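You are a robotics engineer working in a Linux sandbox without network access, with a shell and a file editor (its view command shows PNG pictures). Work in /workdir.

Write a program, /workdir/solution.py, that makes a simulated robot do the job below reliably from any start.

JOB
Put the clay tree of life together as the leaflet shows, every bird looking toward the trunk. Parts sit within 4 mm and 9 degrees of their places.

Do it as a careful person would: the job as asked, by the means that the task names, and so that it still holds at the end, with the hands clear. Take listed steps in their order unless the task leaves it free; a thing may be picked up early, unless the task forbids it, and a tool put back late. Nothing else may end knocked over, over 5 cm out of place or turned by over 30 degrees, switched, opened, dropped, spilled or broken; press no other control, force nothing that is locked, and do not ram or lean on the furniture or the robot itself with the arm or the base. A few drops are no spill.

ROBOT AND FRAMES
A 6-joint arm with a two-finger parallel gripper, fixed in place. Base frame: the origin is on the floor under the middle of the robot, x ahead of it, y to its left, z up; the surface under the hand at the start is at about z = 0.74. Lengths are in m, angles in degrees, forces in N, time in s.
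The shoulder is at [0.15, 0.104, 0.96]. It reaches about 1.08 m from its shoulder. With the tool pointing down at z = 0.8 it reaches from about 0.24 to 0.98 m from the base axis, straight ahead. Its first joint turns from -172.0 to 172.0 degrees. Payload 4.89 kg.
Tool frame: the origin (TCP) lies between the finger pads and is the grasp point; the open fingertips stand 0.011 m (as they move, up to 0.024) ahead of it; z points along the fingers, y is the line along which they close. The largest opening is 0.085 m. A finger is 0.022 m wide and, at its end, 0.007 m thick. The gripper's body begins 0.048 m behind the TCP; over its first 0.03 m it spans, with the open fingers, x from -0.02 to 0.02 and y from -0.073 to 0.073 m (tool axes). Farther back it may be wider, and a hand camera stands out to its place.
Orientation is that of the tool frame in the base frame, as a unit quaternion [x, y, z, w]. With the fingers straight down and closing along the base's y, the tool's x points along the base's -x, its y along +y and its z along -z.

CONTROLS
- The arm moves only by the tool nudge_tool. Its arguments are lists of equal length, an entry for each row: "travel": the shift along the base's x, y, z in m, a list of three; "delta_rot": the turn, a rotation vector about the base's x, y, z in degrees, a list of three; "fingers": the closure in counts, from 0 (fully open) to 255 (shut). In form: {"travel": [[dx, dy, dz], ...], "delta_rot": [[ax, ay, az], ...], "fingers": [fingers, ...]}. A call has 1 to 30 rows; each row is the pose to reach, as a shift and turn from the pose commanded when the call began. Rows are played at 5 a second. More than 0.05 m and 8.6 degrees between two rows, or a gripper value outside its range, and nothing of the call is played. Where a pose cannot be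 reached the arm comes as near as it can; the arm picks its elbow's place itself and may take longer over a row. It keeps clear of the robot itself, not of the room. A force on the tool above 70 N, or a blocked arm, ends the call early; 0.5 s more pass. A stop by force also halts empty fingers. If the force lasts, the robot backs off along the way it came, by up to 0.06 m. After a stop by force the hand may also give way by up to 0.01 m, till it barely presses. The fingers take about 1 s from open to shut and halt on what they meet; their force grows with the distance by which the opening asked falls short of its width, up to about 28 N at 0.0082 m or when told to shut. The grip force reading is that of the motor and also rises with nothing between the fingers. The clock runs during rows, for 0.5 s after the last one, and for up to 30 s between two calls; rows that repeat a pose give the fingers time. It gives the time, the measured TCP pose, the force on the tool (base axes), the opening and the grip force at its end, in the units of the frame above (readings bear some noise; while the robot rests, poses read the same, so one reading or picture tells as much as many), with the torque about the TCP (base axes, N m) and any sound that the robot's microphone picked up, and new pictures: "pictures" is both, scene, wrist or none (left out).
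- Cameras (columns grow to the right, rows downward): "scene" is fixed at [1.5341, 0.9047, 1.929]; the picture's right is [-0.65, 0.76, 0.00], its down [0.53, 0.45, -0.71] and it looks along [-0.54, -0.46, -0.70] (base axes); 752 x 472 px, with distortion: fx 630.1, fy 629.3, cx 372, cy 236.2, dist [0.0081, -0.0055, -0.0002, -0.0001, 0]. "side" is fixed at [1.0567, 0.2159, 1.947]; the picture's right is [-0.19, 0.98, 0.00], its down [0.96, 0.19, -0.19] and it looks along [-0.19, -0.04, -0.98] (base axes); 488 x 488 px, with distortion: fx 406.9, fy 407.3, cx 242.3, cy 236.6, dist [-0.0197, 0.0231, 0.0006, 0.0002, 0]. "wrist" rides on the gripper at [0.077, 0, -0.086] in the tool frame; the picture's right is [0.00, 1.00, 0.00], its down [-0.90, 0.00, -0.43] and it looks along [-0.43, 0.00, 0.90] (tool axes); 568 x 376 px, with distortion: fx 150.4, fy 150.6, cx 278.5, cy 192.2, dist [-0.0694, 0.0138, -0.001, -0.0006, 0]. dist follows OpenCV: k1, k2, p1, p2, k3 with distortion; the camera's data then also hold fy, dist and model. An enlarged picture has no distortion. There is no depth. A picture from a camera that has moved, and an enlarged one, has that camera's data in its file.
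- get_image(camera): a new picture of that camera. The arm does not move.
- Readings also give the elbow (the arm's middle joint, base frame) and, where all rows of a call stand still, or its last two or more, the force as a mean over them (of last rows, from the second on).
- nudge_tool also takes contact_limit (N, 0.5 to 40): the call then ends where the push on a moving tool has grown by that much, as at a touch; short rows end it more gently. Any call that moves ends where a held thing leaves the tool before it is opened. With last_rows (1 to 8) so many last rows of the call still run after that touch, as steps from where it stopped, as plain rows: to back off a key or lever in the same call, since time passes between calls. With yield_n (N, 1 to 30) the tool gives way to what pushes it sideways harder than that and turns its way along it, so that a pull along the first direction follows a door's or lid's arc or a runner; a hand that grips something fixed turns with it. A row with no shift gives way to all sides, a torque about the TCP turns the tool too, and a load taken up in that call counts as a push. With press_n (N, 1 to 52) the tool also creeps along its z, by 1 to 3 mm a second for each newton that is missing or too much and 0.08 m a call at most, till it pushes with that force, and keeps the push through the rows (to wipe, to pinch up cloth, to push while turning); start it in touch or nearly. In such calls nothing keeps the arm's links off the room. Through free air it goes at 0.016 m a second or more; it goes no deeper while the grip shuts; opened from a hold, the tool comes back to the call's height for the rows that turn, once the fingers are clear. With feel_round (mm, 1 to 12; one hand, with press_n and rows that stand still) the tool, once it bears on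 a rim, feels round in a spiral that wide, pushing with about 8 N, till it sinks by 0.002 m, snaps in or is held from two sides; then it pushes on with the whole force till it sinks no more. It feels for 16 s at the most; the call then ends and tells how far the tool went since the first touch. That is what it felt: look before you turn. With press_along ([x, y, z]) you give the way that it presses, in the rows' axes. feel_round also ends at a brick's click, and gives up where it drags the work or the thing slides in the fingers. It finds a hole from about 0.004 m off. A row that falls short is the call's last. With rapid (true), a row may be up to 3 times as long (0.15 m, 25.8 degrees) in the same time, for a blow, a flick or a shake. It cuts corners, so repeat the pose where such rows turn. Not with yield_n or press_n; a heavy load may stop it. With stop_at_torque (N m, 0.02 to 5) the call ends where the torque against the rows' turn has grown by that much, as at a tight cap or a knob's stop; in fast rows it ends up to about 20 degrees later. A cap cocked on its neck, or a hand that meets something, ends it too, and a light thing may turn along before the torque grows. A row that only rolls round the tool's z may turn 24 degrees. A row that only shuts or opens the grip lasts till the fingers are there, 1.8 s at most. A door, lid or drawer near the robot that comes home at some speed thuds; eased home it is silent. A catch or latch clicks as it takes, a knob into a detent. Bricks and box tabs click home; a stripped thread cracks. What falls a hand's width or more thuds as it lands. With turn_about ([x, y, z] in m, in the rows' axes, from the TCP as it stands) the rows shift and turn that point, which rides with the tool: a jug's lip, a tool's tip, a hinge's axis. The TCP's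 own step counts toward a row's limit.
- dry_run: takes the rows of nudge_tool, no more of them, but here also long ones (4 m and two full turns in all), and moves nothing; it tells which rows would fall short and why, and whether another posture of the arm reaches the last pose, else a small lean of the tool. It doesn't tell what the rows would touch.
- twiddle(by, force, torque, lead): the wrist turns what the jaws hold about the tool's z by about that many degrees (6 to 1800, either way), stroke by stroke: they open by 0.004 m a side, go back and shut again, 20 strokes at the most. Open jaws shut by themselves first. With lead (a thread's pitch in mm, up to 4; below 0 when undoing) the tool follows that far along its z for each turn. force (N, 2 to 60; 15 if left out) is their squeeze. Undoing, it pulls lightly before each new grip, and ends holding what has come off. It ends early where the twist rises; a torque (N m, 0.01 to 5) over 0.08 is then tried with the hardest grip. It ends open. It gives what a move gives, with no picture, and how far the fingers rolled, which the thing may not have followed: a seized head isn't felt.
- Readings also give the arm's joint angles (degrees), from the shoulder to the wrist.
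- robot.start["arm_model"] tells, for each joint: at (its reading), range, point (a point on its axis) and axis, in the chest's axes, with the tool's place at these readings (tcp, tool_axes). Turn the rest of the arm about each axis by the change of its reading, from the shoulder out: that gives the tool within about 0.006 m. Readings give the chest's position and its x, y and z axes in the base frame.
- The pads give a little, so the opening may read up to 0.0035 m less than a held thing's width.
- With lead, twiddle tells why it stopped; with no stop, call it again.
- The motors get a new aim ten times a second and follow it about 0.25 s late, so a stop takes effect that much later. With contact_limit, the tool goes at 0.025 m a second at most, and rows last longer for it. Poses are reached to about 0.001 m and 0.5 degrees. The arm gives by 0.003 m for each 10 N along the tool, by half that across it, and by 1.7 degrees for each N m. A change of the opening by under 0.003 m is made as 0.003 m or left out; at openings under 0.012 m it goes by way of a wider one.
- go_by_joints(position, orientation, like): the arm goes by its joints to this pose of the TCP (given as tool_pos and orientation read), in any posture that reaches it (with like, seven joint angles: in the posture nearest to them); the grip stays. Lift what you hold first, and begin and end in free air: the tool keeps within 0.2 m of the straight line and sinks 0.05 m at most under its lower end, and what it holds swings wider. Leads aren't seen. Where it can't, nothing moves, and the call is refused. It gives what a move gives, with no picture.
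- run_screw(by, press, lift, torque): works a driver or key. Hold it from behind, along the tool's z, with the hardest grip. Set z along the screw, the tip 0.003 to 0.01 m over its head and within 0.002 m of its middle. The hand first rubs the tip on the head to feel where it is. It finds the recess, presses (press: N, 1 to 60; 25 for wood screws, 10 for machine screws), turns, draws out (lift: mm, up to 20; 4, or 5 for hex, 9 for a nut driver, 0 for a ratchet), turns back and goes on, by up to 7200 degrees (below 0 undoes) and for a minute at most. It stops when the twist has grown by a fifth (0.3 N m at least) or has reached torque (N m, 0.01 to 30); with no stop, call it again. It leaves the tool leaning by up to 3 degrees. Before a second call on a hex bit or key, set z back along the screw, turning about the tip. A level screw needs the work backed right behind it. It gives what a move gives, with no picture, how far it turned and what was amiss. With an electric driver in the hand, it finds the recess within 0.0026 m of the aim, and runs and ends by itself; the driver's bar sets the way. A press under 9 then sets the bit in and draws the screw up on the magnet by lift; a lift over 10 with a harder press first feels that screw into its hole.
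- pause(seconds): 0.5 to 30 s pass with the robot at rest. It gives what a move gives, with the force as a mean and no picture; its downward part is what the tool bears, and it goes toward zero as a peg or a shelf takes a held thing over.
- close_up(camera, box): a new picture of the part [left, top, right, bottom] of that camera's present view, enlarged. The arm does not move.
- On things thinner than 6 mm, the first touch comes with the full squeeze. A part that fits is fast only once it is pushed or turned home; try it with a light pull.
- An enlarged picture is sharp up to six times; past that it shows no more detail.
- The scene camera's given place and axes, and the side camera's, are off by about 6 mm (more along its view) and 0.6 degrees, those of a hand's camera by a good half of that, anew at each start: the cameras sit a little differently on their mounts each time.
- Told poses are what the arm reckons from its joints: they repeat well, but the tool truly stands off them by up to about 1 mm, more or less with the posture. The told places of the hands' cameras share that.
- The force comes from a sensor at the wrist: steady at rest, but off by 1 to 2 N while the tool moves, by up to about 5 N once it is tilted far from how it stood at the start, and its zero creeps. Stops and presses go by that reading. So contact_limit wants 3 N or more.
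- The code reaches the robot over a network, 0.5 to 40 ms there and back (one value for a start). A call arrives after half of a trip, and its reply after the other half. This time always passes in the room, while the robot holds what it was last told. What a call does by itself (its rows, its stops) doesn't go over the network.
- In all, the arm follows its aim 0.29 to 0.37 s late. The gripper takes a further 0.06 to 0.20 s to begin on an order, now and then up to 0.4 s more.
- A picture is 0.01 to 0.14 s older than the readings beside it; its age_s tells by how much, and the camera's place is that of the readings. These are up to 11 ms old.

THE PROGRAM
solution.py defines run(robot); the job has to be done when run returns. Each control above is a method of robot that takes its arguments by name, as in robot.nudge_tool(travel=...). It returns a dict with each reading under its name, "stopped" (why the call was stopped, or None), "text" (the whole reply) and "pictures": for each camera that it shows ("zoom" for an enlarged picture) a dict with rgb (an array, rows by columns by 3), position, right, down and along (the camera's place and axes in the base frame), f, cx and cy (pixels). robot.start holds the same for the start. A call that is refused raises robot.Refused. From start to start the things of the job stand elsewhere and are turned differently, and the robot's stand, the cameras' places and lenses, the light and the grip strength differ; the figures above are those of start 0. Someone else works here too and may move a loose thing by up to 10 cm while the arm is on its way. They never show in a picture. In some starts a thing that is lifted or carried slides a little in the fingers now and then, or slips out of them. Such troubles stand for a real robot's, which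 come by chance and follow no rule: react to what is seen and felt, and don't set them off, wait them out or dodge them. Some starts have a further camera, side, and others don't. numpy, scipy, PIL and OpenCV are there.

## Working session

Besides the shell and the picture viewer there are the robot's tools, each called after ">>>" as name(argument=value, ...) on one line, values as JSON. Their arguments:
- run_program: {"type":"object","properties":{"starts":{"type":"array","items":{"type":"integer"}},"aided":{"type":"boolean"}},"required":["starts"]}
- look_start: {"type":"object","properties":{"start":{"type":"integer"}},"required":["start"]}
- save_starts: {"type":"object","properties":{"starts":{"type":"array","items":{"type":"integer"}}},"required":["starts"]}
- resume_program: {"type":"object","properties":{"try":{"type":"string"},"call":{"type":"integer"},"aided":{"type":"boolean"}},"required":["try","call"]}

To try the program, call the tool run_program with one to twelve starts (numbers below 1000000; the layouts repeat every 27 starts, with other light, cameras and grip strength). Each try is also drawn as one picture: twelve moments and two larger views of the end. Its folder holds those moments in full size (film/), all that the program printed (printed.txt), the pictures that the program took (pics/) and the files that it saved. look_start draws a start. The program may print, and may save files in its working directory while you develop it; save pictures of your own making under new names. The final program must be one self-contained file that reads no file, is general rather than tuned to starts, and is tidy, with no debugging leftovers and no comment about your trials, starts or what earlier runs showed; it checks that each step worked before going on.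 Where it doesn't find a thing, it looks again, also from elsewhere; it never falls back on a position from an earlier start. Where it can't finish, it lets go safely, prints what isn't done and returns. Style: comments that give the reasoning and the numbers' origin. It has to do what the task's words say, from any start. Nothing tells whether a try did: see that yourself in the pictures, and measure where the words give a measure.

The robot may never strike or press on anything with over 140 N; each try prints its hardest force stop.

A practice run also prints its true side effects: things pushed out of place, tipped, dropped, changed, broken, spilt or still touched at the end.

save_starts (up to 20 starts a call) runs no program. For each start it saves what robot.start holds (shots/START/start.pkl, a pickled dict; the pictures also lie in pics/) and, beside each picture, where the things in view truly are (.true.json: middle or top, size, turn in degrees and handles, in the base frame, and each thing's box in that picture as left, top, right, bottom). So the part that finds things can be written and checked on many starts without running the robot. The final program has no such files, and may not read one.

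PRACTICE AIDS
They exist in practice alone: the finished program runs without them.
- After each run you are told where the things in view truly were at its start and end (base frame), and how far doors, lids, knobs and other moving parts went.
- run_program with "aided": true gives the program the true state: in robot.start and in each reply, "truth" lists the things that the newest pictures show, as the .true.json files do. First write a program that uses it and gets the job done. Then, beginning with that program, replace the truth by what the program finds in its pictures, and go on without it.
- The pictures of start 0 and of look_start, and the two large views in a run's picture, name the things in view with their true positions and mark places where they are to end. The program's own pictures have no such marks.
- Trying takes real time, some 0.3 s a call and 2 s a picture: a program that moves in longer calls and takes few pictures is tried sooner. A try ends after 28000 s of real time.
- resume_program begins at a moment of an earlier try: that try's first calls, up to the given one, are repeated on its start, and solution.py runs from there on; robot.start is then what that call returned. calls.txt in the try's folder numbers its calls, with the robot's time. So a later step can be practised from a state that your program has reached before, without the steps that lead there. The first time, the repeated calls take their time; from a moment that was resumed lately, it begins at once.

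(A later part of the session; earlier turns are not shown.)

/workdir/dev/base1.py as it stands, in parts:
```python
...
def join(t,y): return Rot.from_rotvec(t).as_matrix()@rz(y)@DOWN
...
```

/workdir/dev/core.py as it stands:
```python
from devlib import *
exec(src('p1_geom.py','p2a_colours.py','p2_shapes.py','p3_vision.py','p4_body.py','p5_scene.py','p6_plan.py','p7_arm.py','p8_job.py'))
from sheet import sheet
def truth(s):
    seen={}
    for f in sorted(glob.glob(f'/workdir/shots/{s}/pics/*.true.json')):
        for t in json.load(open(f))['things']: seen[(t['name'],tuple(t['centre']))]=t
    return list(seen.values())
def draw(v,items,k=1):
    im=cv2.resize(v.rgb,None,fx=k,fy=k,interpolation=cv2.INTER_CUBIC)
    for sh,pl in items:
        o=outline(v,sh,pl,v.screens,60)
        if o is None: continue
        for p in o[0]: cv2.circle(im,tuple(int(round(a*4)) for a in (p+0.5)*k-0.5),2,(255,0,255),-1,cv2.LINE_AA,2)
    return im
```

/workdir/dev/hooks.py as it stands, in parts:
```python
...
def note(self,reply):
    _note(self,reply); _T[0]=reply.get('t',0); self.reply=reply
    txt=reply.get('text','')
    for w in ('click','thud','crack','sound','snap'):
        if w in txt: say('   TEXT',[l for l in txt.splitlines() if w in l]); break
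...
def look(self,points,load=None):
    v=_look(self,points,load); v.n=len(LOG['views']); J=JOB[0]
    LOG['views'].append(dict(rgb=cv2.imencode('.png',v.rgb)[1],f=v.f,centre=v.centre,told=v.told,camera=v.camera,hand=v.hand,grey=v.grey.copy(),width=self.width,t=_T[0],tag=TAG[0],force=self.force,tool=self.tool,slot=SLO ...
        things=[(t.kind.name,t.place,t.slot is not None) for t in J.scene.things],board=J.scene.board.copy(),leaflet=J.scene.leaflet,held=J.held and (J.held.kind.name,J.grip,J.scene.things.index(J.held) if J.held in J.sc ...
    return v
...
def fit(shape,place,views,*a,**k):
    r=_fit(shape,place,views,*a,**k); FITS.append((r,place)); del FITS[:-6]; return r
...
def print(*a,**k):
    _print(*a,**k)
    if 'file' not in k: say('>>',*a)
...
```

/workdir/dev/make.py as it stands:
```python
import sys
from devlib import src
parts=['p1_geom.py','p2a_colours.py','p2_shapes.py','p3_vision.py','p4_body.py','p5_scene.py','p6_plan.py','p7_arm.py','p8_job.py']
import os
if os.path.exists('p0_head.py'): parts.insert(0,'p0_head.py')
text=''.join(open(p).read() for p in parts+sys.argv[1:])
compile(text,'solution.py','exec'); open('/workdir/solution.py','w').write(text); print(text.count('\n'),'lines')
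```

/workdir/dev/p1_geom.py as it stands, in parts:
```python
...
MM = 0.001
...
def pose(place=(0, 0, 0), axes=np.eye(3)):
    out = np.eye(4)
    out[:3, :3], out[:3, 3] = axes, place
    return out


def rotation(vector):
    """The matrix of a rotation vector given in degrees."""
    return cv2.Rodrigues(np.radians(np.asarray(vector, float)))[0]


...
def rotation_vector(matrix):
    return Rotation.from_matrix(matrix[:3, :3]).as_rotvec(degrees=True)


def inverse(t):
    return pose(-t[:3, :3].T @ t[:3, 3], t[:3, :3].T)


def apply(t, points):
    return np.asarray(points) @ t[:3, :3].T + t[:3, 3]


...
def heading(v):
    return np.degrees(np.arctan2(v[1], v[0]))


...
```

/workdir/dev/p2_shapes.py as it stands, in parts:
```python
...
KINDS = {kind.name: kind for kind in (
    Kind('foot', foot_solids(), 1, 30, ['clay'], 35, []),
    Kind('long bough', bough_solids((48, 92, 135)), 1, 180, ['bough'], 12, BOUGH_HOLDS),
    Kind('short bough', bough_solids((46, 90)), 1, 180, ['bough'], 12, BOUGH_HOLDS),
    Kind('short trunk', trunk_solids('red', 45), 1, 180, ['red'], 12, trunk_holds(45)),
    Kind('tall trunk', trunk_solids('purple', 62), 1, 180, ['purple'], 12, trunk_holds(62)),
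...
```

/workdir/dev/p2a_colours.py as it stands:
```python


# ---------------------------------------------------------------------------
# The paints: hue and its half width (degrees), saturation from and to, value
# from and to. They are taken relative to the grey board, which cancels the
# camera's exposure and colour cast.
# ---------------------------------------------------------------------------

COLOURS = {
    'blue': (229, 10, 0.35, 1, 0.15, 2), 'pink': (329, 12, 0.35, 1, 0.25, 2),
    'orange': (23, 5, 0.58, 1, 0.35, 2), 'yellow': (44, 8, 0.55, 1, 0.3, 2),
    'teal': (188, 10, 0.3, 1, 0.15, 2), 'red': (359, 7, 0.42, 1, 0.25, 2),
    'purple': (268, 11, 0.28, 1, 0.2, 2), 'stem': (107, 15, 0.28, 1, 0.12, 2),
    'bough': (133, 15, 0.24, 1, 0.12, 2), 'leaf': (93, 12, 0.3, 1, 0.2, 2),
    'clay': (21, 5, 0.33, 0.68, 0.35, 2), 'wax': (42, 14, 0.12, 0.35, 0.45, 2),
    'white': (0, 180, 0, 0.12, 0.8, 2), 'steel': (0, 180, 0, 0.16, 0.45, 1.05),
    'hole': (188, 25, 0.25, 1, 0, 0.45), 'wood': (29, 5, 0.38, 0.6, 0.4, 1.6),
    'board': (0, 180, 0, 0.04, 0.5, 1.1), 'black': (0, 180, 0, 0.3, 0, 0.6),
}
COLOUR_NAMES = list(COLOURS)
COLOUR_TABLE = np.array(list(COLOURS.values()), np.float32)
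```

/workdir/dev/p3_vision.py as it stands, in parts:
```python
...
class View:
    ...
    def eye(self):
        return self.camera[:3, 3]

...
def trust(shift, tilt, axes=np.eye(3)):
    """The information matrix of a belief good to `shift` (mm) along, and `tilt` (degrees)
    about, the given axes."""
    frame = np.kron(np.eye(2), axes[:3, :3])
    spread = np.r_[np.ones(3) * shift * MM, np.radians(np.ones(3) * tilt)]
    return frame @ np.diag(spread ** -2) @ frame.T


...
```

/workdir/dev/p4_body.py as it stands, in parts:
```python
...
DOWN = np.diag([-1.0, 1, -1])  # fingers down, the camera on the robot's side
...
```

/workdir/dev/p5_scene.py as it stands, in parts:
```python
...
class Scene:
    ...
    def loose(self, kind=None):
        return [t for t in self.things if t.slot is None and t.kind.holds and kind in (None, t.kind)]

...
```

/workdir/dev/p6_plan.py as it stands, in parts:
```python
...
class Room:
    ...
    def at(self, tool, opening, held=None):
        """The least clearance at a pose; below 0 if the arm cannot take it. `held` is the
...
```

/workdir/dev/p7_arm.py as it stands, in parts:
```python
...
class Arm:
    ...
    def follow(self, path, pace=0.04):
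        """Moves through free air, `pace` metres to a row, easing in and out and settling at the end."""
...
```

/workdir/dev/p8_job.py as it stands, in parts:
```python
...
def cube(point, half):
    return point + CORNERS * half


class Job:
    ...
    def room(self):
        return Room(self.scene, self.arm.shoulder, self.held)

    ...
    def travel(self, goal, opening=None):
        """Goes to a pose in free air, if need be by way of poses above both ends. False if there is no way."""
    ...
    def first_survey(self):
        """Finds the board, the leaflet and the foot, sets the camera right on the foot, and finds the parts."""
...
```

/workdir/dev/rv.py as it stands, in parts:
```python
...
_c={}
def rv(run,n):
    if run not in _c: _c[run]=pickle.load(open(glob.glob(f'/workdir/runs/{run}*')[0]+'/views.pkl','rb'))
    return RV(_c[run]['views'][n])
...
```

```bash
cd /workdir/runs; grep -v -E "fingers|confirm|from \([^)]*,(89|90|9[0-9]|10[0-9])\.[0-9]\)" 010_start5/log.txt | sed -E 's/ [0-9.]+\/[0-9]+ \([^)]*\)\([^)]*\) \| .* w / w /; s/stopped in row ([0-9]+).*/STOP\1/' | cut -c1-170 | head -100
```

```text
[  36.1] survey v8 corr (-1.8,-0.6,-1.1)(0.3,-0.3,0.1) foot (0.6919,0.2359,0.7520) 90.1 long bough(0.611,-0.020,0.776)0; short bough(0.609,0.460,0.775)0; short trunk(0.72
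[  36.1] TAKE short trunk at (0.726,-0.014,0.783) cost 0.1 az 225 pitch 0 w 34 manner 0
[  89.9]    load v10 (0.3,1.2,-0.2)(-0.1,0.0,-0.2) w 34.0
[  89.9]    seat (-0.1,-0.3,-0.1)(-0.0,-0.0,-0.0) 1.00/423 tilt (0.0,-0.0,0.0)
[ 123.5]    feel from (0.0,-0.3,20.2) to (-0.5,0.2,1.4) F(-3.3,2.6,1.5) 
[ 123.5]    pre v14 True
[ 127.2]    check v15 moved (-0.3,-0.4,-0.7)(-0.2,0.2,0.6) off seat (-0.0,0.3,-0.3)(0.1,0.1,0.6) 0.90/431
[ 151.0] >> Placed the short trunk.
[ 151.0] TAKE long bough at (0.611,-0.020,0.776) cost 0.1 az 0 pitch 0 w 12 manner 0
[ 172.9]    load v20 (0.2,-0.5,-0.1)(-0.1,-0.0,-0.6) w 11.9
[ 172.9]    seat (-0.0,-0.4,-0.2)(-0.0,0.0,0.1) 0.88/43 tilt (-0.1,0.0,0.0)
[ 198.8]    feel from (-0.2,0.0,20.2) to (0.1,-0.2,1.9) F(0.0,1.0,2.9) 
[ 198.8]    pre v23 True
[ 203.1]    check v24 moved (-0.9,0.6,-0.6)(-0.0,-0.1,-0.1) off seat (-1.1,0.5,0.3)(-0.0,-0.2,-0.2) 0.86/462
[ 219.1] >> Placed the long bough.
[ 219.1] TAKE pink flower at (0.867,0.016,0.775) cost 0.1 az 180 pitch 0 w 18 manner 0
[ 240.9]    load v28 (1.0,0.8,-0.1)(-0.1,0.2,-0.1) w 17.5
[ 240.9]    seat (0.5,-0.2,0.2)(0.0,0.3,0.0) 0.92/273 tilt (-0.2,0.0,0.0)
[ 265.2]    feel from (-0.1,-0.1,15.2) to (0.1,0.3,0.9) F(0.1,0.9,1.1) 
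[ 265.2]    pre v31 True
[ 269.2]    check v32 moved (-0.4,-0.6,0.3)(-0.1,0.1,0.1) off seat (0.0,-0.8,0.2)(-0.1,-0.1,0.0) 0.99/538
[ 285.2] >> Placed the pink flower.
[ 285.2] TAKE pink flower at (0.676,-0.050,0.774) cost 0.1 az 0 pitch 0 w 18 manner 0
[ 308.9]    load v36 (0.6,-0.6,0.1)(-0.4,-0.1,0.1) w 17.5
[ 308.9]    seat (0.2,-0.6,0.5)(0.1,0.3,0.3) 0.99/273 tilt (0.1,-0.1,0.0)
[ 341.1]    feel from (0.0,0.0,15.5) to (0.1,0.4,1.1) F(0.2,2.3,1.9) 
[ 341.1]    pre v40 True
[ 344.8]    check v41 moved (-0.8,0.7,0.2)(-0.0,0.1,0.1) off seat (0.3,-0.5,0.3)(0.0,-0.0,-179.9) 0.99/550
[ 368.6] >> Placed the pink flower.
[ 368.6] TAKE blue bird at (0.682,-0.100,0.772) cost 0.1 az 180 pitch 0 w 18 manner 0
[ 390.2]    load v46 (1.2,0.5,0.0)(-0.0,0.7,-0.1) w 17.5
[ 390.2]    seat (0.3,-1.7,0.0)(-0.0,0.0,0.5) 0.92/278 tilt (0.1,-0.1,0.0)
[ 416.6]    feel from (0.3,-0.0,15.1) to (-0.2,-0.7,3.2) F(-0.1,2.1,2.8) STOP20
[ 416.6]    pre v49 True
[ 418.1]    TEXT ['heard: thud']
[ 420.6]    check v50 moved (-0.4,-0.9,0.0)(-0.1,-0.0,-3.0) off seat (-1.0,-0.7,2.3)(-0.1,-0.1,-3.2) 0.00/558
[ 420.6] >> Looking again: the blue bird does not sit right.
[ 432.8] resurvey v54 short bough(0.609,0.460,0.775)0; tall trunk(0.798,0.582,0.791)0; sun(0.834,0.424,0.790)0; cup(0.861,-0.077,0.767)0; cup(0.841,0.101,0.767)0; blue bi
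[ 443.6] inspect v56 blue bird (1.2,2.8,1.7)(6.8,-2.2,2.3) tilt 96 
[ 443.6] TAKE blue bird at (0.795,-0.030,0.772) cost 0.1 az 0 pitch 0 w 18 manner 0
[ 462.3]    load v58 (0.4,-0.4,0.1)(-1.2,0.1,0.1) w 17.5
[ 462.3]    seat (0.3,1.7,0.4)(-0.1,0.2,-1.4) 0.98/205 tilt (-0.1,-0.2,0.0)
[ 474.9]    feel from (-0.4,0.1,15.1) to (0.6,0.0,0.1) F(-0.1,1.3,1.2) 
[ 474.9]    pre v59 True
[ 478.6]    check v60 moved (-0.1,0.8,0.5)(-0.1,-0.5,-0.2) off seat (0.1,0.2,-0.4)(0.1,-0.6,-0.4) 0.99/449
[ 494.7] >> Placed the blue bird.
[ 494.7] TAKE blue bird at (0.759,0.118,0.760) cost 2.0 az 270 pitch 110 w 18 manner 1
[ 516.9]    load v64 (-0.8,-0.7,1.0)(0.1,0.7,0.1) w 18.1
[ 524.0]    feel from (-0.0,0.3,85.9) to (-0.1,-0.2,-0.2) F(0.4,1.1,0.7) 
[ 527.2]    feel from (-0.1,-0.2,6.8) to (-0.5,-0.1,1.6) F(0.6,1.3,1.1) STOP13
[ 531.5] TAKE blue bird at (0.774,-0.024,0.760) cost 4.7 az 270 pitch 70 w 43 manner 1
[ 553.2]    load v67 (-0.3,-0.2,-0.1)(0.2,-0.7,0.5) w 42.4
[ 560.2]    feel from (0.5,0.1,85.9) to (0.2,0.8,0.1) F(-1.2,2.8,0.9) 
[ 562.7]    feel from (0.2,0.8,7.1) to (-0.0,0.4,3.2) F(-0.8,3.0,1.4) STOP10
[ 567.2] TAKE blue bird at (0.775,-0.025,0.772) cost 0.1 az 0 pitch 0 w 18 manner 0
[ 589.0]    load v70 (-0.3,-1.1,0.1)(0.0,-0.2,-0.0) w 17.5
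[ 589.0]    seat (-0.5,-1.2,0.4)(-0.1,0.2,-0.1) 0.96/218 tilt (0.0,-0.1,0.0)
[ 620.2]    feel from (-0.3,0.1,15.1) to (-0.2,0.9,6.5) F(-0.2,1.8,0.6) STOP15
[ 620.2]    pre v74 False
[ 624.1]    load v75 (0.0,-0.0,-0.0)(-0.1,0.1,-0.0) w 17.5
[ 624.1]    seat (0.2,0.7,0.2)(-0.1,0.1,-0.4) 0.94/217 tilt (0.1,-0.0,0.0)
[ 634.7]    feel from (0.2,0.2,15.1) to (0.1,0.9,1.9) F(0.0,2.7,5.1) 
[ 634.7]    pre v76 True
[ 636.8]    TEXT ['heard: thud']
[ 639.3]    check v77 moved (0.7,0.1,0.1)(0.1,0.1,-1.1) off seat (-0.1,0.4,1.0)(0.4,0.1,-1.3) 0.00/536
[ 639.3] >> Looking again: the blue bird does not sit right.
[ 651.5] resurvey v81 short bough(0.609,0.460,0.775)0; tall trunk(0.798,0.582,0.791)0; sun(0.834,0.424,0.790)0; cup(0.861,-0.077,0.767)0; cup(0.841,0.101,0.767)0; candle(
[ 662.8] inspect v83 blue bird (1.2,-1.9,-0.8)(-5.5,-1.6,-9.6) tilt 96 
[ 662.8] TAKE blue bird at (0.751,0.351,0.760) cost 1.8 az 270 pitch 110 w 18 manner 1
[ 684.0]    load v85 (-0.7,0.3,-0.5)(0.2,0.7,0.1) w 18.1
[ 691.0]    feel from (0.9,-0.2,85.8) to (0.1,-0.3,-0.4) F(0.5,1.1,0.7) 
[ 694.3]    feel from (0.1,-0.3,6.6) to (-0.0,-0.2,1.6) F(0.8,1.5,3.3) 
[ 698.5] TAKE blue bird at (0.775,-0.024,0.760) cost 4.5 az 270 pitch 70 w 43 manner 1
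[ 721.0]    load v88 (-0.1,0.1,0.1)(0.1,-0.5,0.5) w 42.4
[ 728.1]    feel from (0.1,-0.0,86.1) to (0.4,-0.4,0.1) F(-1.0,3.3,0.3) 
[ 730.5]    feel from (0.4,-0.4,7.1) to (0.4,-0.3,3.2) F(-0.8,3.1,1.2) STOP9
[ 734.9] TAKE blue bird at (0.775,-0.026,0.772) cost 0.1 az 0 pitch 0 w 18 manner 0
[ 757.0]    load v91 (-0.4,-0.1,0.1)(0.4,-0.0,-0.2) w 17.5
[ 757.0]    seat (-0.4,-3.2,-0.1)(0.0,-0.1,1.7) 0.97/219 tilt (0.0,-0.1,0.0)
[ 765.5]    feel from (-0.2,0.0,15.0) to (0.2,0.0,0.8) F(0.2,1.8,1.7) 
[ 765.5]    pre v92 True
[ 769.2]    check v93 moved (1.6,0.8,0.0)(-0.3,-0.3,0.0) off seat (1.7,1.1,-0.2)(-0.0,-0.5,-0.0) 0.97/448
[ 793.0] >> Placed the blue bird.
[ 793.0] TAKE cup at (0.861,-0.077,0.767) cost 0.1 az 0 pitch 0 w 28 manner 0
[ 813.5]    load v98 (0.0,-1.2,-0.4)(-0.1,-0.1,-2.1) w 28.1
[ 813.5]    seat (-1.2,-0.4,-0.0)(0.1,-0.2,-0.6) 0.98/195 tilt (0.2,0.0,-0.0)
[ 840.0]    feel from (-0.4,-0.1,14.7) to (0.5,-0.0,0.7) F(0.3,1.8,0.5) 
[ 840.0]    pre v101 True
[ 843.7]    check v102 moved (-0.0,0.9,-0.5)(-0.1,-0.3,1.3) off seat (-0.1,0.3,-0.8)(-0.1,-0.2,1.6) 0.93/554
[ 859.7] >> Placed the cup.
[ 859.7] TAKE cup at (0.841,0.101,0.767) cost 0.1 az 0 pitch 0 w 28 manner 0
[ 878.8]    load v106 (0.4,-1.0,-0.3)(0.0,-0.1,-1.9) w 28.1
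[ 878.8]    seat (0.3,-2.0,-0.6)(-0.0,-0.2,-0.0) 0.94/246 tilt (-0.0,0.0,0.0)
[ 917.0]    feel from (-0.1,0.4,15.0) to (-0.1,0.5,0.5) F(0.2,1.5,1.5) 
[ 917.0]    pre v110 True
[ 921.0]    TEXT ['heard: thud']
[ 921.0]    check v111 moved (0.3,0.2,0.1)(-0.1,0.0,-0.2) off seat (-0.7,-0.6,-0.4)(-0.3,0.5,179.7) 0.01/531
[ 921.0] >> Looking again: the cup does not sit right.
[ 933.4] resurvey v115 short bough(0.609,0.460,0.775)0; tall trunk(0.798,0.582,0.791)0; sun(0.834,0.424,0.790)0; candle(0.817,0.280,0.785)0; candle(0.819,0.190,0.785)0; o
[ 943.7] inspect v117 cup (-0.7,2.7,2.4)(-1.6,2.6,-19.6) tilt 90 
```

```bash
cd /workdir/runs; grep -v -E "fingers|confirm|Placed|Looking|resurvey|from \([^)]*,(89|90|9[0-9]|10[0-9])\.[0-9]\)" 010_start1/log.txt | sed -E 's/ [0-9.]+\/[0-9]+ \([^)]*\)\([^)]*\) \| .* w / w /; s/stopped in row ([0-9]+).*/STOP\1/' | cut -c10-150 | grep -v -E "load|seat \(" | head -120
```

```text
survey v8 corr (-3.0,3.1,3.2)(-0.1,-0.3,0.1) foot (0.6347,0.1220,0.7516) 88.9 long bough(0.548,-0.132,0.775)0; short bough(0.556,0.348,0.775)
TAKE short trunk at (0.679,0.291,0.783) cost 0.0 az 255 pitch 0 w 34 manner 0
   DELIBERATE (0.0,1.2,-0.0)
   feel from (-0.1,0.1,20.0) to (-0.1,-0.6,0.8) F(-0.8,-3.1,2.1) 
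   pre v11 True
   feel from (0.4,-0.1,20.7) to (-0.3,0.2,0.9) F(0.0,-0.3,3.0) 
   pre v13 True
TAKE long bough at (0.548,-0.132,0.775) cost 0.1 az 180 pitch 0 w 12 manner 0
   DELIBERATE (-1.2,0.0,0.0)
   feel from (-0.1,0.2,20.0) to (0.6,0.2,1.7) F(-0.7,-0.6,4.8) 
   pre v17 True
   feel from (-0.2,0.2,20.3) to (-0.3,0.7,2.3) F(0.7,2.6,4.1) 
   pre v19 True
TAKE pink flower at (0.829,0.026,0.775) cost 0.1 az 180 pitch 0 w 18 manner 0
   DELIBERATE (0.1,2.6,-0.0)
   feel from (0.2,-0.3,15.3) to (-0.1,-0.1,1.1) F(-0.1,-1.3,2.1) 
   pre v23 True
   feel from (0.2,-0.2,15.4) to (0.0,0.2,0.8) F(0.1,-0.3,2.3) 
   pre v25 True
TAKE pink flower at (0.768,-0.208,0.774) cost 0.1 az 0 pitch 0 w 18 manner 0
   DELIBERATE (2.6,0.0,-0.0)
   feel from (0.0,0.3,15.7) to (0.5,0.3,11.1) F(0.3,0.6,1.2) STOP12
   pre v29 False
   feel from (-0.2,-0.4,15.3) to (0.0,0.2,0.9) F(0.0,0.4,1.1) 
   pre v31 True
TAKE blue bird at (0.619,-0.220,0.771) cost 0.1 az 0 pitch 0 w 18 manner 0
   DELIBERATE (-0.0,2.6,-0.0)
   feel from (-0.1,0.4,15.0) to (0.1,-0.9,2.0) F(-0.6,-1.7,4.3) 
   pre v35 True
   feel from (0.1,0.2,14.4) to (0.4,0.2,0.1) F(-0.3,0.1,-0.5) 
   pre v37 True
TAKE blue bird at (0.791,-0.024,0.772) cost 0.3 az 180 pitch 0 w 18 manner 0
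   DELIBERATE (2.6,-0.1,-0.0)
   feel from (0.2,-0.1,15.1) to (0.5,0.4,2.0) F(0.2,1.8,3.7) 
   pre v41 True
   feel from (-0.1,-0.2,14.7) to (-0.1,0.8,2.6) F(-0.4,0.3,2.4) STOP20
   pre v43 True
TAKE cup at (0.781,-0.133,0.767) cost 0.1 az 0 pitch 0 w 28 manner 0
   DELIBERATE (0.0,2.6,0.0)
   feel from (0.1,0.4,15.2) to (0.2,-0.0,-0.1) F(-0.9,-0.3,0.3) 
   pre v47 True
   feel from (0.1,-0.6,15.4) to (-0.6,0.2,-0.5) F(0.2,0.0,-0.5) 
   pre v49 True
TAKE cup at (0.631,-0.001,0.767) cost 3.4 az 345 pitch 30 w 28 manner 0
   DELIBERATE (2.6,-0.1,-0.0)
   feel from (-0.3,-0.2,14.8) to (0.2,0.4,0.5) F(-0.5,0.7,0.6) 
   pre v53 True
   feel from (0.2,0.1,14.9) to (-0.3,0.3,-0.1) F(0.3,1.0,0.4) 
   pre v55 True
TAKE tall trunk at (0.609,0.376,0.791) cost 0.1 az 0 pitch 0 w 34 manner 0
   DELIBERATE (0.0,1.2,-0.0)
   feel from (0.3,0.3,20.1) to (-0.1,-0.1,0.8) F(-0.5,0.2,-0.1) 
   pre v59 True
   feel from (0.3,-0.0,20.0) to (-0.5,0.3,1.2) F(-0.4,1.6,2.2) 
   pre v61 True
TAKE short bough at (0.556,0.348,0.775) cost 0.1 az 0 pitch 0 w 12 manner 0
   DELIBERATE (1.2,-0.0,-0.0)
   feel from (-0.2,0.1,20.0) to (-0.1,0.1,1.7) F(-0.4,0.1,3.0) 
   pre v65 True
   feel from (-0.4,0.1,20.5) to (0.4,0.3,1.9) F(0.2,0.3,2.8) 
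   pre v67 True
TAKE orange flower at (0.774,0.411,0.774) cost 0.1 az 0 pitch 0 w 18 manner 0
   DELIBERATE (0.0,2.6,0.0)
   feel from (0.1,-0.2,15.3) to (0.4,-0.7,11.4) F(-0.7,0.1,0.8) STOP12
   pre v71 False
   feel from (-0.1,-0.2,15.2) to (-0.1,-0.2,0.9) F(-1.0,0.4,2.5) 
   pre v73 True
TAKE orange flower at (0.784,0.340,0.774) cost 0.2 az 0 pitch 0 w 18 manner 0
   DELIBERATE (2.6,0.0,0.0)
   feel from (-0.3,-0.1,15.6) to (-0.3,0.7,10.6) F(-1.5,0.2,0.8) STOP12
   pre v77 False
   feel from (-0.0,-0.5,14.6) to (0.5,0.0,0.9) F(0.0,1.3,2.2) 
   pre v79 True
TAKE white bird at (0.531,0.182,0.772) cost 0.1 az 0 pitch 0 w 18 manner 0
   DELIBERATE (0.0,2.6,-0.0)
   feel from (0.2,-0.1,15.1) to (0.0,-1.6,2.9) F(-0.6,-0.4,2.2) STOP20
   pre v83 True
   feel from (0.3,-0.2,15.1) to (-0.0,0.2,-0.1) F(-0.9,0.3,0.3) 
   pre v85 True
TAKE white bird at (0.758,0.488,0.772) cost 0.1 az 0 pitch 0 w 18 manner 0
   DELIBERATE (2.6,-0.1,-0.0)
   feel from (0.0,0.3,14.9) to (-0.2,-0.1,1.9) F(-1.3,1.7,4.8) 
   pre v89 True
   feel from (0.2,0.1,14.8) to (0.3,0.6,3.1) F(-0.7,0.7,1.3) STOP20
   pre v91 True
inspect v104 white bird (0.0,0.0,0.0)(0.0,0.0,0.0) tilt 93 what looked like the white bird is not
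inspect v110 white bird (0.0,0.0,0.0)(0.0,0.0,0.0) tilt 75 what looked like the white bird is not
inspect v116 white bird (0.0,0.0,0.0)(0.0,0.0,0.0) tilt 38 what looked like the white bird is not
inspect v170 white bird (0.0,0.0,0.0)(0.0,0.0,0.0) tilt 24 what looked like the white bird is not
inspect v230 white bird (0.0,0.0,0.0)(0.0,0.0,0.0) tilt 72 what looked like the white bird is not
inspect v258 white bird (0.0,0.0,0.0)(0.0,0.0,0.0) tilt 68 what looked like the white bird is not
>> Not done: too many tries.
cpu 1464.576528987
```

```bash
cd /workdir/dev; export OMP_NUM_THREADS=1 OPENBLAS_NUM_THREADS=1; cat > a2.py <<'E'
from rv import *
import rv as R
f=lambda v,k=1000,n=1:'('+','.join(f'{x*k:5.{n}f}' for x in np.ravel(v))+')'
for run in sys.argv[1:]:
    rv(run,0); L=R._c[run]['views']; rows=[]; print(run)
    for n,d in enumerate(L):
        if d['held'] and not L[n-1]['held'] and d['slot'] is not None:
            v=rv(run,n); sh=KINDS[d['held'][0]].shape; g=d['held'][1]
            exp=v.hand@g
            G=fit(sh,exp,[v],[],(2,1),info=trust((2,2,0.01),(0.7,0.7,3)))
            H=fit(sh,exp,[v],[],(2,1),info=trust((2,2,0.01),(0.01,0.01,3)))
            pt=np.array([0,0,0.005])
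            dl=v.hand[:3,:3].T@(apply(G.place,pt)-apply(exp,pt)); dh=v.hand[:3,:3].T@(apply(H.place,pt)-apply(exp,pt))
            hp=L[n-1]['hand']; rows.append((hp[:2,:2],dh[:2]))
            print(f'{d["held"][0]:14s} pick yaw {heading(hp[:3,0]):6.0f} at {f(hp[:2,3],1,2)} tool {f(dl)} notilt {f(dh)} base {f(hp[:3,:3]@dh)} tilt {f(v.hand[:3,:3].T@rotation_vector(G.place@inverse(exp)),1)} {G.agreement:.2f}')
    A=np.vstack([np.c_[np.eye(2),R_.T] for R_,_ in rows]); b=np.concatenate([d for _,d in rows])
    x=np.linalg.lstsq(A,b,rcond=None)[0]; print('tool const',f(x[:2],n=2),'base const',f(x[2:],n=2),'rms',f((A@x-b).reshape(-1,2).std(0),n=2))
E
python a2.py 010_start7 010_start5 010_start1 010_start9
```

```text
010_start7
short trunk    pick yaw   -175 at ( 0.71,-0.13) tool (  0.1,  1.0, -0.0) notilt (  0.0,  1.0, -0.0) base ( -0.1,  1.0, -0.0) tilt (  0.0,  0.3, -0.5) 0.99
long bough     pick yaw     89 at ( 0.55,-0.12) tool ( -0.1,  1.0, -0.0) notilt ( -0.0,  1.0, -0.0) base (  1.0, -0.1,  0.0) tilt ( -0.0, -0.1, -0.1) 0.81
pink flower    pick yaw   -180 at ( 0.59,-0.18) tool ( -0.0,  1.0,  0.0) notilt ( -0.0,  1.0,  0.0) base (  0.0,  1.0, -0.0) tilt (  0.2,  0.2, -0.4) 0.91
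pink flower    pick yaw   -179 at ( 0.60,-0.09) tool ( -0.0,  0.6, -0.0) notilt ( -0.0,  0.6, -0.0) base (  0.0,  0.6,  0.0) tilt (  0.0,  0.1, -0.3) 0.90
blue bird      pick yaw    127 at ( 0.80,-0.15) tool ( -0.3,  0.9, -0.0) notilt ( -0.3,  0.8, -0.0) base (  0.8,  0.3,  0.0) tilt ( -0.1, -0.0, -0.0) 0.80
blue bird      pick yaw    105 at ( 0.65,-0.19) tool ( -0.8,  1.6,  0.0) notilt ( -0.7,  1.2,  0.0) base (  1.3, -0.4, -0.0) tilt ( -1.2, -0.3, -0.4) 0.87
cup            pick yaw   -165 at ( 0.79, 0.27) tool (  0.5,  0.7, -0.0) notilt (  0.5,  0.6, -0.0) base ( -0.7,  0.5,  0.0) tilt ( -0.0,  0.1, -1.0) 0.89
cup            pick yaw    177 at ( 0.80, 0.06) tool ( -0.2,  0.4, -0.0) notilt ( -0.2,  0.5, -0.0) base (  0.2,  0.4,  0.0) tilt (  0.1,  0.1, -0.6) 0.91
tall trunk     pick yaw    141 at ( 0.81, 0.15) tool ( -0.4,  1.3,  0.0) notilt ( -0.4,  1.3,  0.0) base (  1.1,  0.8, -0.0) tilt ( -0.0,  0.0, -0.5) 0.81
short bough    pick yaw    -91 at ( 0.56, 0.36) tool (  0.9,  0.7, -0.0) notilt (  0.9,  0.7, -0.0) base ( -0.8, -0.9,  0.0) tilt (  0.3, -0.1,  0.0) 0.95
orange flower  pick yaw    178 at ( 0.73, 0.44) tool (  0.0,  0.7, -0.0) notilt (  0.1,  0.8, -0.0) base ( -0.0,  0.8,  0.0) tilt (  0.2, -0.0, -0.1) 0.87
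orange flower  pick yaw    -90 at ( 0.52, 0.24) tool (  0.7,  0.8, -0.0) notilt (  0.7,  0.7, -0.0) base ( -0.7, -0.7,  0.0) tilt ( -0.1,  0.2,  0.1) 0.94
white bird     pick yaw   -102 at ( 0.80, 0.39) tool (  0.4,  0.6, -0.0) notilt (  0.4,  0.7, -0.0) base ( -0.7, -0.2,  0.0) tilt (  0.1,  0.1, -0.1) 0.71
white bird     pick yaw     95 at ( 0.52, 0.12) tool ( -0.6,  0.7,  0.0) notilt ( -0.6,  0.6,  0.0) base (  0.7, -0.6, -0.0) tilt ( -0.1,  0.1,  0.3) 0.54
sun            pick yaw    -73 at ( 0.64, 0.32) tool (  0.8,  0.9,  0.3) notilt (  0.6,  1.0,  0.2) base ( -0.7, -0.9, -0.0) tilt (  0.1,  0.2, -0.1) 0.92
candle         pick yaw    161 at ( 0.76, 0.08) tool ( -0.8,  0.4, -0.2) notilt ( -0.9,  0.4, -0.2) base (  1.0,  0.1,  0.0) tilt (  0.8, -0.3,  1.1) 0.79
candle         pick yaw    179 at ( 0.76, 0.17) tool ( -0.4,  0.5, -0.1) notilt ( -0.3,  0.5, -0.1) base (  0.3,  0.5, -0.0) tilt (  0.6, -0.3,  1.0) 0.82
tool const ( 0.10, 1.04) base const ( 0.18,-0.45) rms ( 0.27, 0.26)
010_start5
short trunk    pick yaw    122 at ( 0.73,-0.01) tool (  1.1, -0.7,  0.0) notilt (  1.2, -0.7,  0.0) base ( -1.3,  0.7, -0.0) tilt (  0.0, -0.2,  0.4) 0.86
long bough     pick yaw    -89 at ( 0.61,-0.02) tool ( -0.1, -0.5, -0.0) notilt ( -0.1, -0.5, -0.0) base (  0.5,  0.1, -0.0) tilt (  0.1,  0.0,  0.6) 0.96
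pink flower    pick yaw    137 at ( 0.87, 0.02) tool (  1.1, -0.8, -0.0) notilt (  1.2, -0.8, -0.0) base ( -1.4,  0.2,  0.0) tilt ( -0.0, -0.2,  0.1) 0.91
pink flower    pick yaw   -100 at ( 0.68,-0.05) tool ( -0.6, -0.6, -0.0) notilt ( -0.6, -0.4, -0.0) base (  0.5,  0.5,  0.0) tilt (  0.4, -0.0, -0.1) 0.95
blue bird      pick yaw    152 at ( 0.68,-0.10) tool (  1.3, -0.5, -0.0) notilt (  1.4, -0.5, -0.0) base ( -1.5,  0.2,  0.0) tilt (  0.0, -0.7,  0.1) 0.86
blue bird      pick yaw   -127 at ( 0.79,-0.03) tool ( -0.5, -0.3,  0.0) notilt ( -0.5,  0.1,  0.0) base (  0.2,  0.5,  0.0) tilt (  1.2,  0.1, -0.1) 0.96
blue bird      pick yaw    180 at ( 0.78,-0.03) tool (  0.3, -1.1, -0.0) notilt (  0.3, -1.1, -0.0) base ( -0.3, -1.1,  0.0) tilt (  0.1, -0.2,  0.1) 0.84
blue bird      pick yaw    180 at ( 0.78,-0.03) tool (  0.3, -0.1, -0.0) notilt (  0.3, -0.2, -0.0) base ( -0.3, -0.2, -0.0) tilt ( -0.4, -0.0,  0.2) 0.84
cup            pick yaw   -153 at ( 0.86,-0.08) tool (  0.2, -1.2,  0.0) notilt (  0.3, -1.2,  0.0) base (  0.2, -1.2, -0.0) tilt (  0.3, -0.2,  2.6) 0.86
cup            pick yaw   -140 at ( 0.84, 0.10) tool ( -0.2, -1.0, -0.0) notilt ( -0.2, -1.0, -0.0) base (  0.8, -0.7, -0.0) tilt (  0.1, -0.1,  2.3) 0.87
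cup            pick yaw    166 at ( 0.77,-0.02) tool (  0.7, -0.6,  0.0) notilt (  0.8, -0.6,  0.0) base ( -0.9, -0.4, -0.0) tilt (  0.2, -0.2,  0.9) 0.90
tool const ( 0.27,-1.16) base const (-0.30, 0.71) rms ( 0.29, 0.45)
010_start1
short trunk    pick yaw   -165 at ( 0.68, 0.29) tool ( -0.3, -0.4, -0.0) notilt ( -0.3, -0.5, -0.0) base (  0.4, -0.4, -0.0) tilt ( -0.1, -0.1,  0.3) 0.92
long bough     pick yaw     89 at ( 0.55,-0.13) tool (  1.1, -0.4,  0.0) notilt (  1.1, -0.4,  0.0) base ( -0.4,  1.2,  0.0) tilt (  0.0, -0.1, -0.3) 0.81
pink flower    pick yaw    105 at ( 0.83, 0.02) tool (  1.0, -0.7,  0.0) notilt (  1.0, -0.5,  0.0) base ( -0.7,  0.9,  0.0) tilt (  0.4, -0.0,  0.2) 0.89
pink flower    pick yaw   -121 at ( 0.77,-0.21) tool ( -0.7, -0.8, -0.0) notilt ( -0.7, -1.0, -0.0) base (  1.2,  0.1,  0.0) tilt ( -0.4,  0.1,  0.1) 0.96
blue bird      pick yaw   -149 at ( 0.62,-0.22) tool ( -0.2, -0.4,  0.0) notilt ( -0.4, -0.3,  0.0) base (  0.5, -0.1, -0.0) tilt (  0.4,  0.6,  0.1) 0.96
blue bird      pick yaw     94 at ( 0.79,-0.03) tool (  1.1, -1.3,  0.0) notilt (  1.0, -1.3,  0.0) base ( -1.4,  0.9, -0.0) tilt ( -0.2,  0.5, -0.1) 0.95
cup            pick yaw   -150 at ( 0.78,-0.13) tool ( -0.6, -0.6,  0.0) notilt ( -0.5, -0.7,  0.0) base (  0.8, -0.4, -0.0) tilt ( -0.3, -0.4,  1.1) 0.92
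cup            pick yaw   -169 at ( 0.68, 0.01) tool ( -0.1, -0.4, -0.0) notilt ( -0.2, -0.4, -0.1) base (  0.3, -0.3, -0.0) tilt (  0.4,  0.4, -0.3) 0.85
tall trunk     pick yaw    168 at ( 0.61, 0.38) tool (  0.5, -0.3, -0.0) notilt (  0.5, -1.1, -0.0) base ( -0.7, -0.9,  0.0) tilt ( -0.9,  0.0, -0.2) 0.88
short bough    pick yaw    -91 at ( 0.56, 0.35) tool ( -0.3, -0.9, -0.0) notilt ( -0.3, -1.0, -0.0) base (  1.0,  0.3,  0.0) tilt ( -0.1, -0.0,  0.0) 0.98
orange flower  pick yaw    157 at ( 0.77, 0.41) tool (  0.8, -0.8,  0.0) notilt (  0.8, -0.9,  0.0) base ( -1.1, -0.5, -0.0) tilt ( -0.2, -0.1,  0.0) 0.86
orange flower  pick yaw    -53 at ( 0.78, 0.34) tool ( -0.1, -0.8, -0.0) notilt ( -0.2, -0.7, -0.0) base (  0.5,  0.6,  0.0) tilt (  0.1,  0.1,  0.2) 0.97
white bird     pick yaw   -179 at ( 0.53, 0.18) tool ( -0.0, -0.8,  0.0) notilt ( -0.1, -0.7,  0.0) base (  0.1, -0.7, -0.0) tilt (  0.3,  0.1, -0.0) 0.83
white bird     pick yaw    105 at ( 0.76, 0.49) tool (  1.2, -0.7, -0.0) notilt (  1.2, -0.7, -0.0) base ( -1.0,  1.0,  0.0) tilt (  0.0, -0.1,  0.3) 0.61
tool const ( 0.26,-1.06) base const ( 0.12, 0.64) rms ( 0.26, 0.39)
010_start9
short trunk    pick yaw    136 at ( 0.64, 0.11) tool (  0.4, -0.4,  0.0) notilt (  0.5, -0.4,  0.0) base ( -0.7,  0.0, -0.0) tilt (  0.0, -0.3,  0.2) 0.89
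long bough     pick yaw    -89 at ( 0.56,-0.02) tool (  0.0, -0.9,  0.0) notilt (  0.1, -0.6,  0.0) base (  0.6, -0.1, -0.0) tilt (  0.9, -0.2,  0.0) 0.97
pink flower    pick yaw   -136 at ( 0.76, 0.08) tool (  0.0, -0.3, -0.0) notilt (  0.0, -0.2, -0.0) base (  0.1, -0.2,  0.0) tilt (  0.3,  0.1,  0.1) 0.95
pink flower    pick yaw    171 at ( 0.77,-0.07) tool (  0.0, -0.7, -0.0) notilt (  0.0, -0.8, -0.0) base ( -0.1, -0.8,  0.0) tilt ( -0.2,  0.1,  0.1) 0.90
blue bird      pick yaw    109 at ( 0.63,-0.09) tool (  2.2, -1.0, -0.0) notilt (  2.3, -0.9, -0.0) base ( -1.7,  1.9,  0.0) tilt (  0.2, -0.2,  0.0) 0.82
blue bird      pick yaw    148 at ( 0.76,-0.00) tool (  0.6, -0.3,  0.0) notilt (  0.6, -0.2,  0.0) base ( -0.6,  0.1, -0.0) tilt (  0.2, -0.1,  0.1) 0.91
cup            pick yaw   -180 at ( 0.74, 0.52) tool (  0.3, -0.1, -0.0) notilt (  0.3, -0.1, -0.0) base ( -0.3, -0.1,  0.0) tilt (  0.1, -0.2, -0.0) 0.84
cup            pick yaw   -170 at ( 0.70, 0.08) tool (  0.2, -0.6, -0.0) notilt (  0.3, -0.6, -0.0) base ( -0.2, -0.6,  0.0) tilt ( -0.0, -0.2,  0.9) 0.91
tool const ( 0.53,-0.96) base const ( 0.07, 0.68) rms ( 0.50, 0.30)
```

```bash
cd /workdir/dev; cat > hooks_ex.py <<'E'

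def build(J):
    J.first_survey(); arm=J.arm; sc=J.scene
    cups=sc.loose(KINDS['cup'])
    for k,t in enumerate([J.root.thing,cups[0]]):
        top=apply(t.place,Z*t.shape.high[2]); r=t.shape.radius
        for yaw in (-90,-160,0,90,160)[::1 if k==0 else -1]:
            axes=rotation(Z*yaw)@DOWN
            if not J.travel(pose(top+Z*0.15,axes),0.05): continue
            for h in (0.15,0.09,0.05,0.02,0.09):
                tool=pose(top+Z*h,axes)
                if J.room().at(tool,arm.width)<3*MM: continue
                arm.follow([tool],0.012)
                TAG[0]=f'ex {sc.things.index(t)} {yaw} {h}'; arm.look(cube(t.centre,(min(r,0.06)+0.005,)*2+(0.03,)))
                if h==0.15:
                    arm.note(J.robot.pause(seconds=2)); arm.look(cube(t.centre,(min(r,0.06)+0.005,)*2+(0.03,)))
Job.build=build
E
python make.py hooks.py hooks_ex.py
```

```text
1935 lines
```

>>> run_program(starts=[5,7,1])

```text
start 5: the program ran to its end; ended at 216 s after 126 calls; force stops 0; side effects: none; picture: runs/011_start5/film.png
truly, at the start (base frame, m): tree foot middle [0.692, 0.237, 0.781], turned 91.0 degrees; short trunk piece middle [0.726, -0.012, 0.783], turned 78.0 degrees; long bough middle [0.612, -0.019, 0.775], turned 91.0 degrees; clay flower middle [0.867, 0.02, 0.774], turned -45.0 degrees; clay bird middle [0.795, -0.027, 0.772], turned 55.0 degrees; candle cup middle [0.861, -0.074, 0.767], turned -55.0 degrees; short candle middle [0.817, 0.193, 0.785], turned 91.0 degrees; clay flower middle [0.676, -0.048, 0.774], turned 81.0 degrees; clay bird middle [0.683, -0.099, 0.772], turned 151.0 degrees; candle cup middle [0.84, 0.103, 0.767], turned 171.0 degrees; short candle middle [0.816, 0.283, 0.785], turned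 91.0 degrees; tall trunk piece middle [0.796, 0.584, 0.791], turned 62.0 degrees; short bough middle [0.608, 0.461, 0.775], turned 91.0 degrees; clay flower middle [0.873, 0.212, 0.774], turned -39.0 degrees; clay bird middle [0.713, 0.422, 0.772], turned 145.0 degrees; clay flower middle [0.882, 0.309, 0.774], turned -96.0 degrees
truly, at the end (base frame, m): tree foot middle [0.692, 0.237, 0.781], turned 91.0 degrees; short trunk piece middle [0.726, -0.012, 0.783], turned 78.0 degrees; long bough middle [0.612, -0.019, 0.775], turned 91.0 degrees; clay flower middle [0.867, 0.02, 0.774], turned -45.0 degrees; clay bird middle [0.795, -0.027, 0.772], turned 55.0 degrees; candle cup middle [0.861, -0.074, 0.767], turned -55.0 degrees; short candle middle [0.817, 0.193, 0.785], turned 91.0 degrees; clay flower middle [0.676, -0.048, 0.774], turned 81.0 degrees; clay bird middle [0.683, -0.099, 0.772], turned 151.0 degrees; candle cup middle [0.84, 0.103, 0.767], turned 171.0 degrees; short candle middle [0.816, 0.283, 0.785], turned 91.0 degrees; tall trunk piece middle [0.796, 0.584, 0.791], turned 62.0 degrees; short bough middle [0.608, 0.461, 0.775], turned 91.0 degrees; clay flower middle [0.873, 0.212, 0.774], turned -39.0 degrees; clay bird middle [0.713, 0.422, 0.772], turned 145.0 degrees; clay flower middle [0.882, 0.309, 0.774], turned -96.0 degrees

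start 7: the program ran to its end; ended at 221 s after 138 calls; force stops 0; side effects: none; picture: runs/011_start7/film.png
truly, at the start (base frame, m): tree foot middle [0.635, 0.13, 0.781], turned 89.0 degrees; short trunk piece middle [0.711, -0.133, 0.783], turned 5.0 degrees; long bough middle [0.548, -0.123, 0.775], turned 89.0 degrees; clay flower middle [0.598, -0.091, 0.774], turned 1.0 degrees; clay bird middle [0.804, -0.155, 0.772], turned 127.0 degrees; candle cup middle [0.799, 0.058, 0.767], turned -148.0 degrees; short candle middle [0.759, 0.083, 0.785], turned 89.0 degrees; clay flower middle [0.594, -0.185, 0.774], turned -180.0 degrees; clay bird middle [0.648, -0.195, 0.772], turned 105.0 degrees; candle cup middle [0.795, 0.268, 0.767], turned 113.0 degrees; short candle middle [0.761, 0.173, 0.785], turned 89.0 degrees; tall trunk piece middle [0.816, 0.155, 0.791], turned -23.0 degrees; short bough middle [0.558, 0.357, 0.775], turned 89.0 degrees; clay flower middle [0.515, 0.237, 0.774], turned 91.0 degrees; clay bird middle [0.525, 0.118, 0.772], turned -85.0 degrees; clay flower middle [0.732, 0.44, 0.774], turned 177.0 degrees
truly, at the end (base frame, m): tree foot middle [0.635, 0.13, 0.781], turned 89.0 degrees; short trunk piece middle [0.711, -0.133, 0.783], turned 5.0 degrees; long bough middle [0.548, -0.123, 0.775], turned 89.0 degrees; clay flower middle [0.598, -0.091, 0.774], turned 1.0 degrees; clay bird middle [0.804, -0.155, 0.772], turned 127.0 degrees; candle cup middle [0.799, 0.058, 0.767], turned -148.0 degrees; short candle middle [0.759, 0.083, 0.785], turned 89.0 degrees; clay flower middle [0.594, -0.185, 0.774], turned -180.0 degrees; clay bird middle [0.648, -0.195, 0.772], turned 105.0 degrees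; candle cup middle [0.795, 0.268, 0.767], turned 113.0 degrees; short candle middle [0.761, 0.173, 0.785], turned 89.0 degrees; tall trunk piece middle [0.816, 0.155, 0.791], turned -23.0 degrees; short bough middle [0.558, 0.357, 0.775], turned 89.0 degrees; clay flower middle [0.515, 0.237, 0.774], turned 91.0 degrees; clay bird middle [0.525, 0.118, 0.772], turned -85.0 degrees; clay flower middle [0.732, 0.44, 0.774], turned 177.0 degrees

start 1: the program ran to its end; ended at 217 s after 140 calls; force stops 0; side effects: none; picture: runs/011_start1/film.png
truly, at the start (base frame, m): tree foot middle [0.635, 0.123, 0.781], turned 89.0 degrees; short trunk piece middle [0.68, 0.292, 0.783], turned -60.0 degrees; long bough middle [0.55, -0.131, 0.775], turned 89.0 degrees; clay flower middle [0.829, 0.028, 0.774], turned -77.0 degrees; clay bird middle [0.791, -0.022, 0.772], turned 97.0 degrees; candle cup middle [0.783, -0.131, 0.767], turned 104.0 degrees; short candle middle [0.76, 0.076, 0.785], turned 89.0 degrees; clay flower middle [0.769, -0.206, 0.774], turned -120.0 degrees; clay bird middle [0.62, -0.219, 0.772], turned 31.0 degrees; candle cup middle [0.632, 0.0, 0.767], turned -78.0 degrees; short candle middle [0.761, 0.166, 0.785], turned 89.0 degrees; tall trunk piece middle [0.609, 0.378, 0.791], turned 168.0 degrees; short bough middle [0.557, 0.349, 0.775], turned 89.0 degrees; clay flower middle [0.784, 0.342, 0.774], turned 125.0 degrees; clay bird middle [0.532, 0.183, 0.772], turned 1.0 degrees; clay flower middle [0.773, 0.413, 0.774], turned 157.0 degrees
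truly, at the end (base frame, m): tree foot middle [0.635, 0.123, 0.781], turned 89.0 degrees; short trunk piece middle [0.68, 0.292, 0.783], turned -60.0 degrees; long bough middle [0.55, -0.131, 0.775], turned 89.0 degrees; clay flower middle [0.829, 0.028, 0.774], turned -77.0 degrees; clay bird middle [0.791, -0.022, 0.772], turned 97.0 degrees; candle cup middle [0.783, -0.131, 0.767], turned 104.0 degrees; short candle middle [0.76, 0.076, 0.785], turned 89.0 degrees; clay flower middle [0.769, -0.206, 0.774], turned -120.0 degrees; clay bird middle [0.62, -0.219, 0.772], turned 31.0 degrees; candle cup middle [0.632, 0.0, 0.767], turned -78.0 degrees; short candle middle [0.761, 0.166, 0.785], turned 89.0 degrees; tall trunk piece middle [0.609, 0.378, 0.791], turned 168.0 degrees; short bough middle [0.557, 0.349, 0.775], turned 89.0 degrees; clay flower middle [0.784, 0.342, 0.774], turned 125.0 degrees; clay bird middle [0.532, 0.183, 0.772], turned 1.0 degrees; clay flower middle [0.773, 0.413, 0.774], turned 157.0 degrees
```

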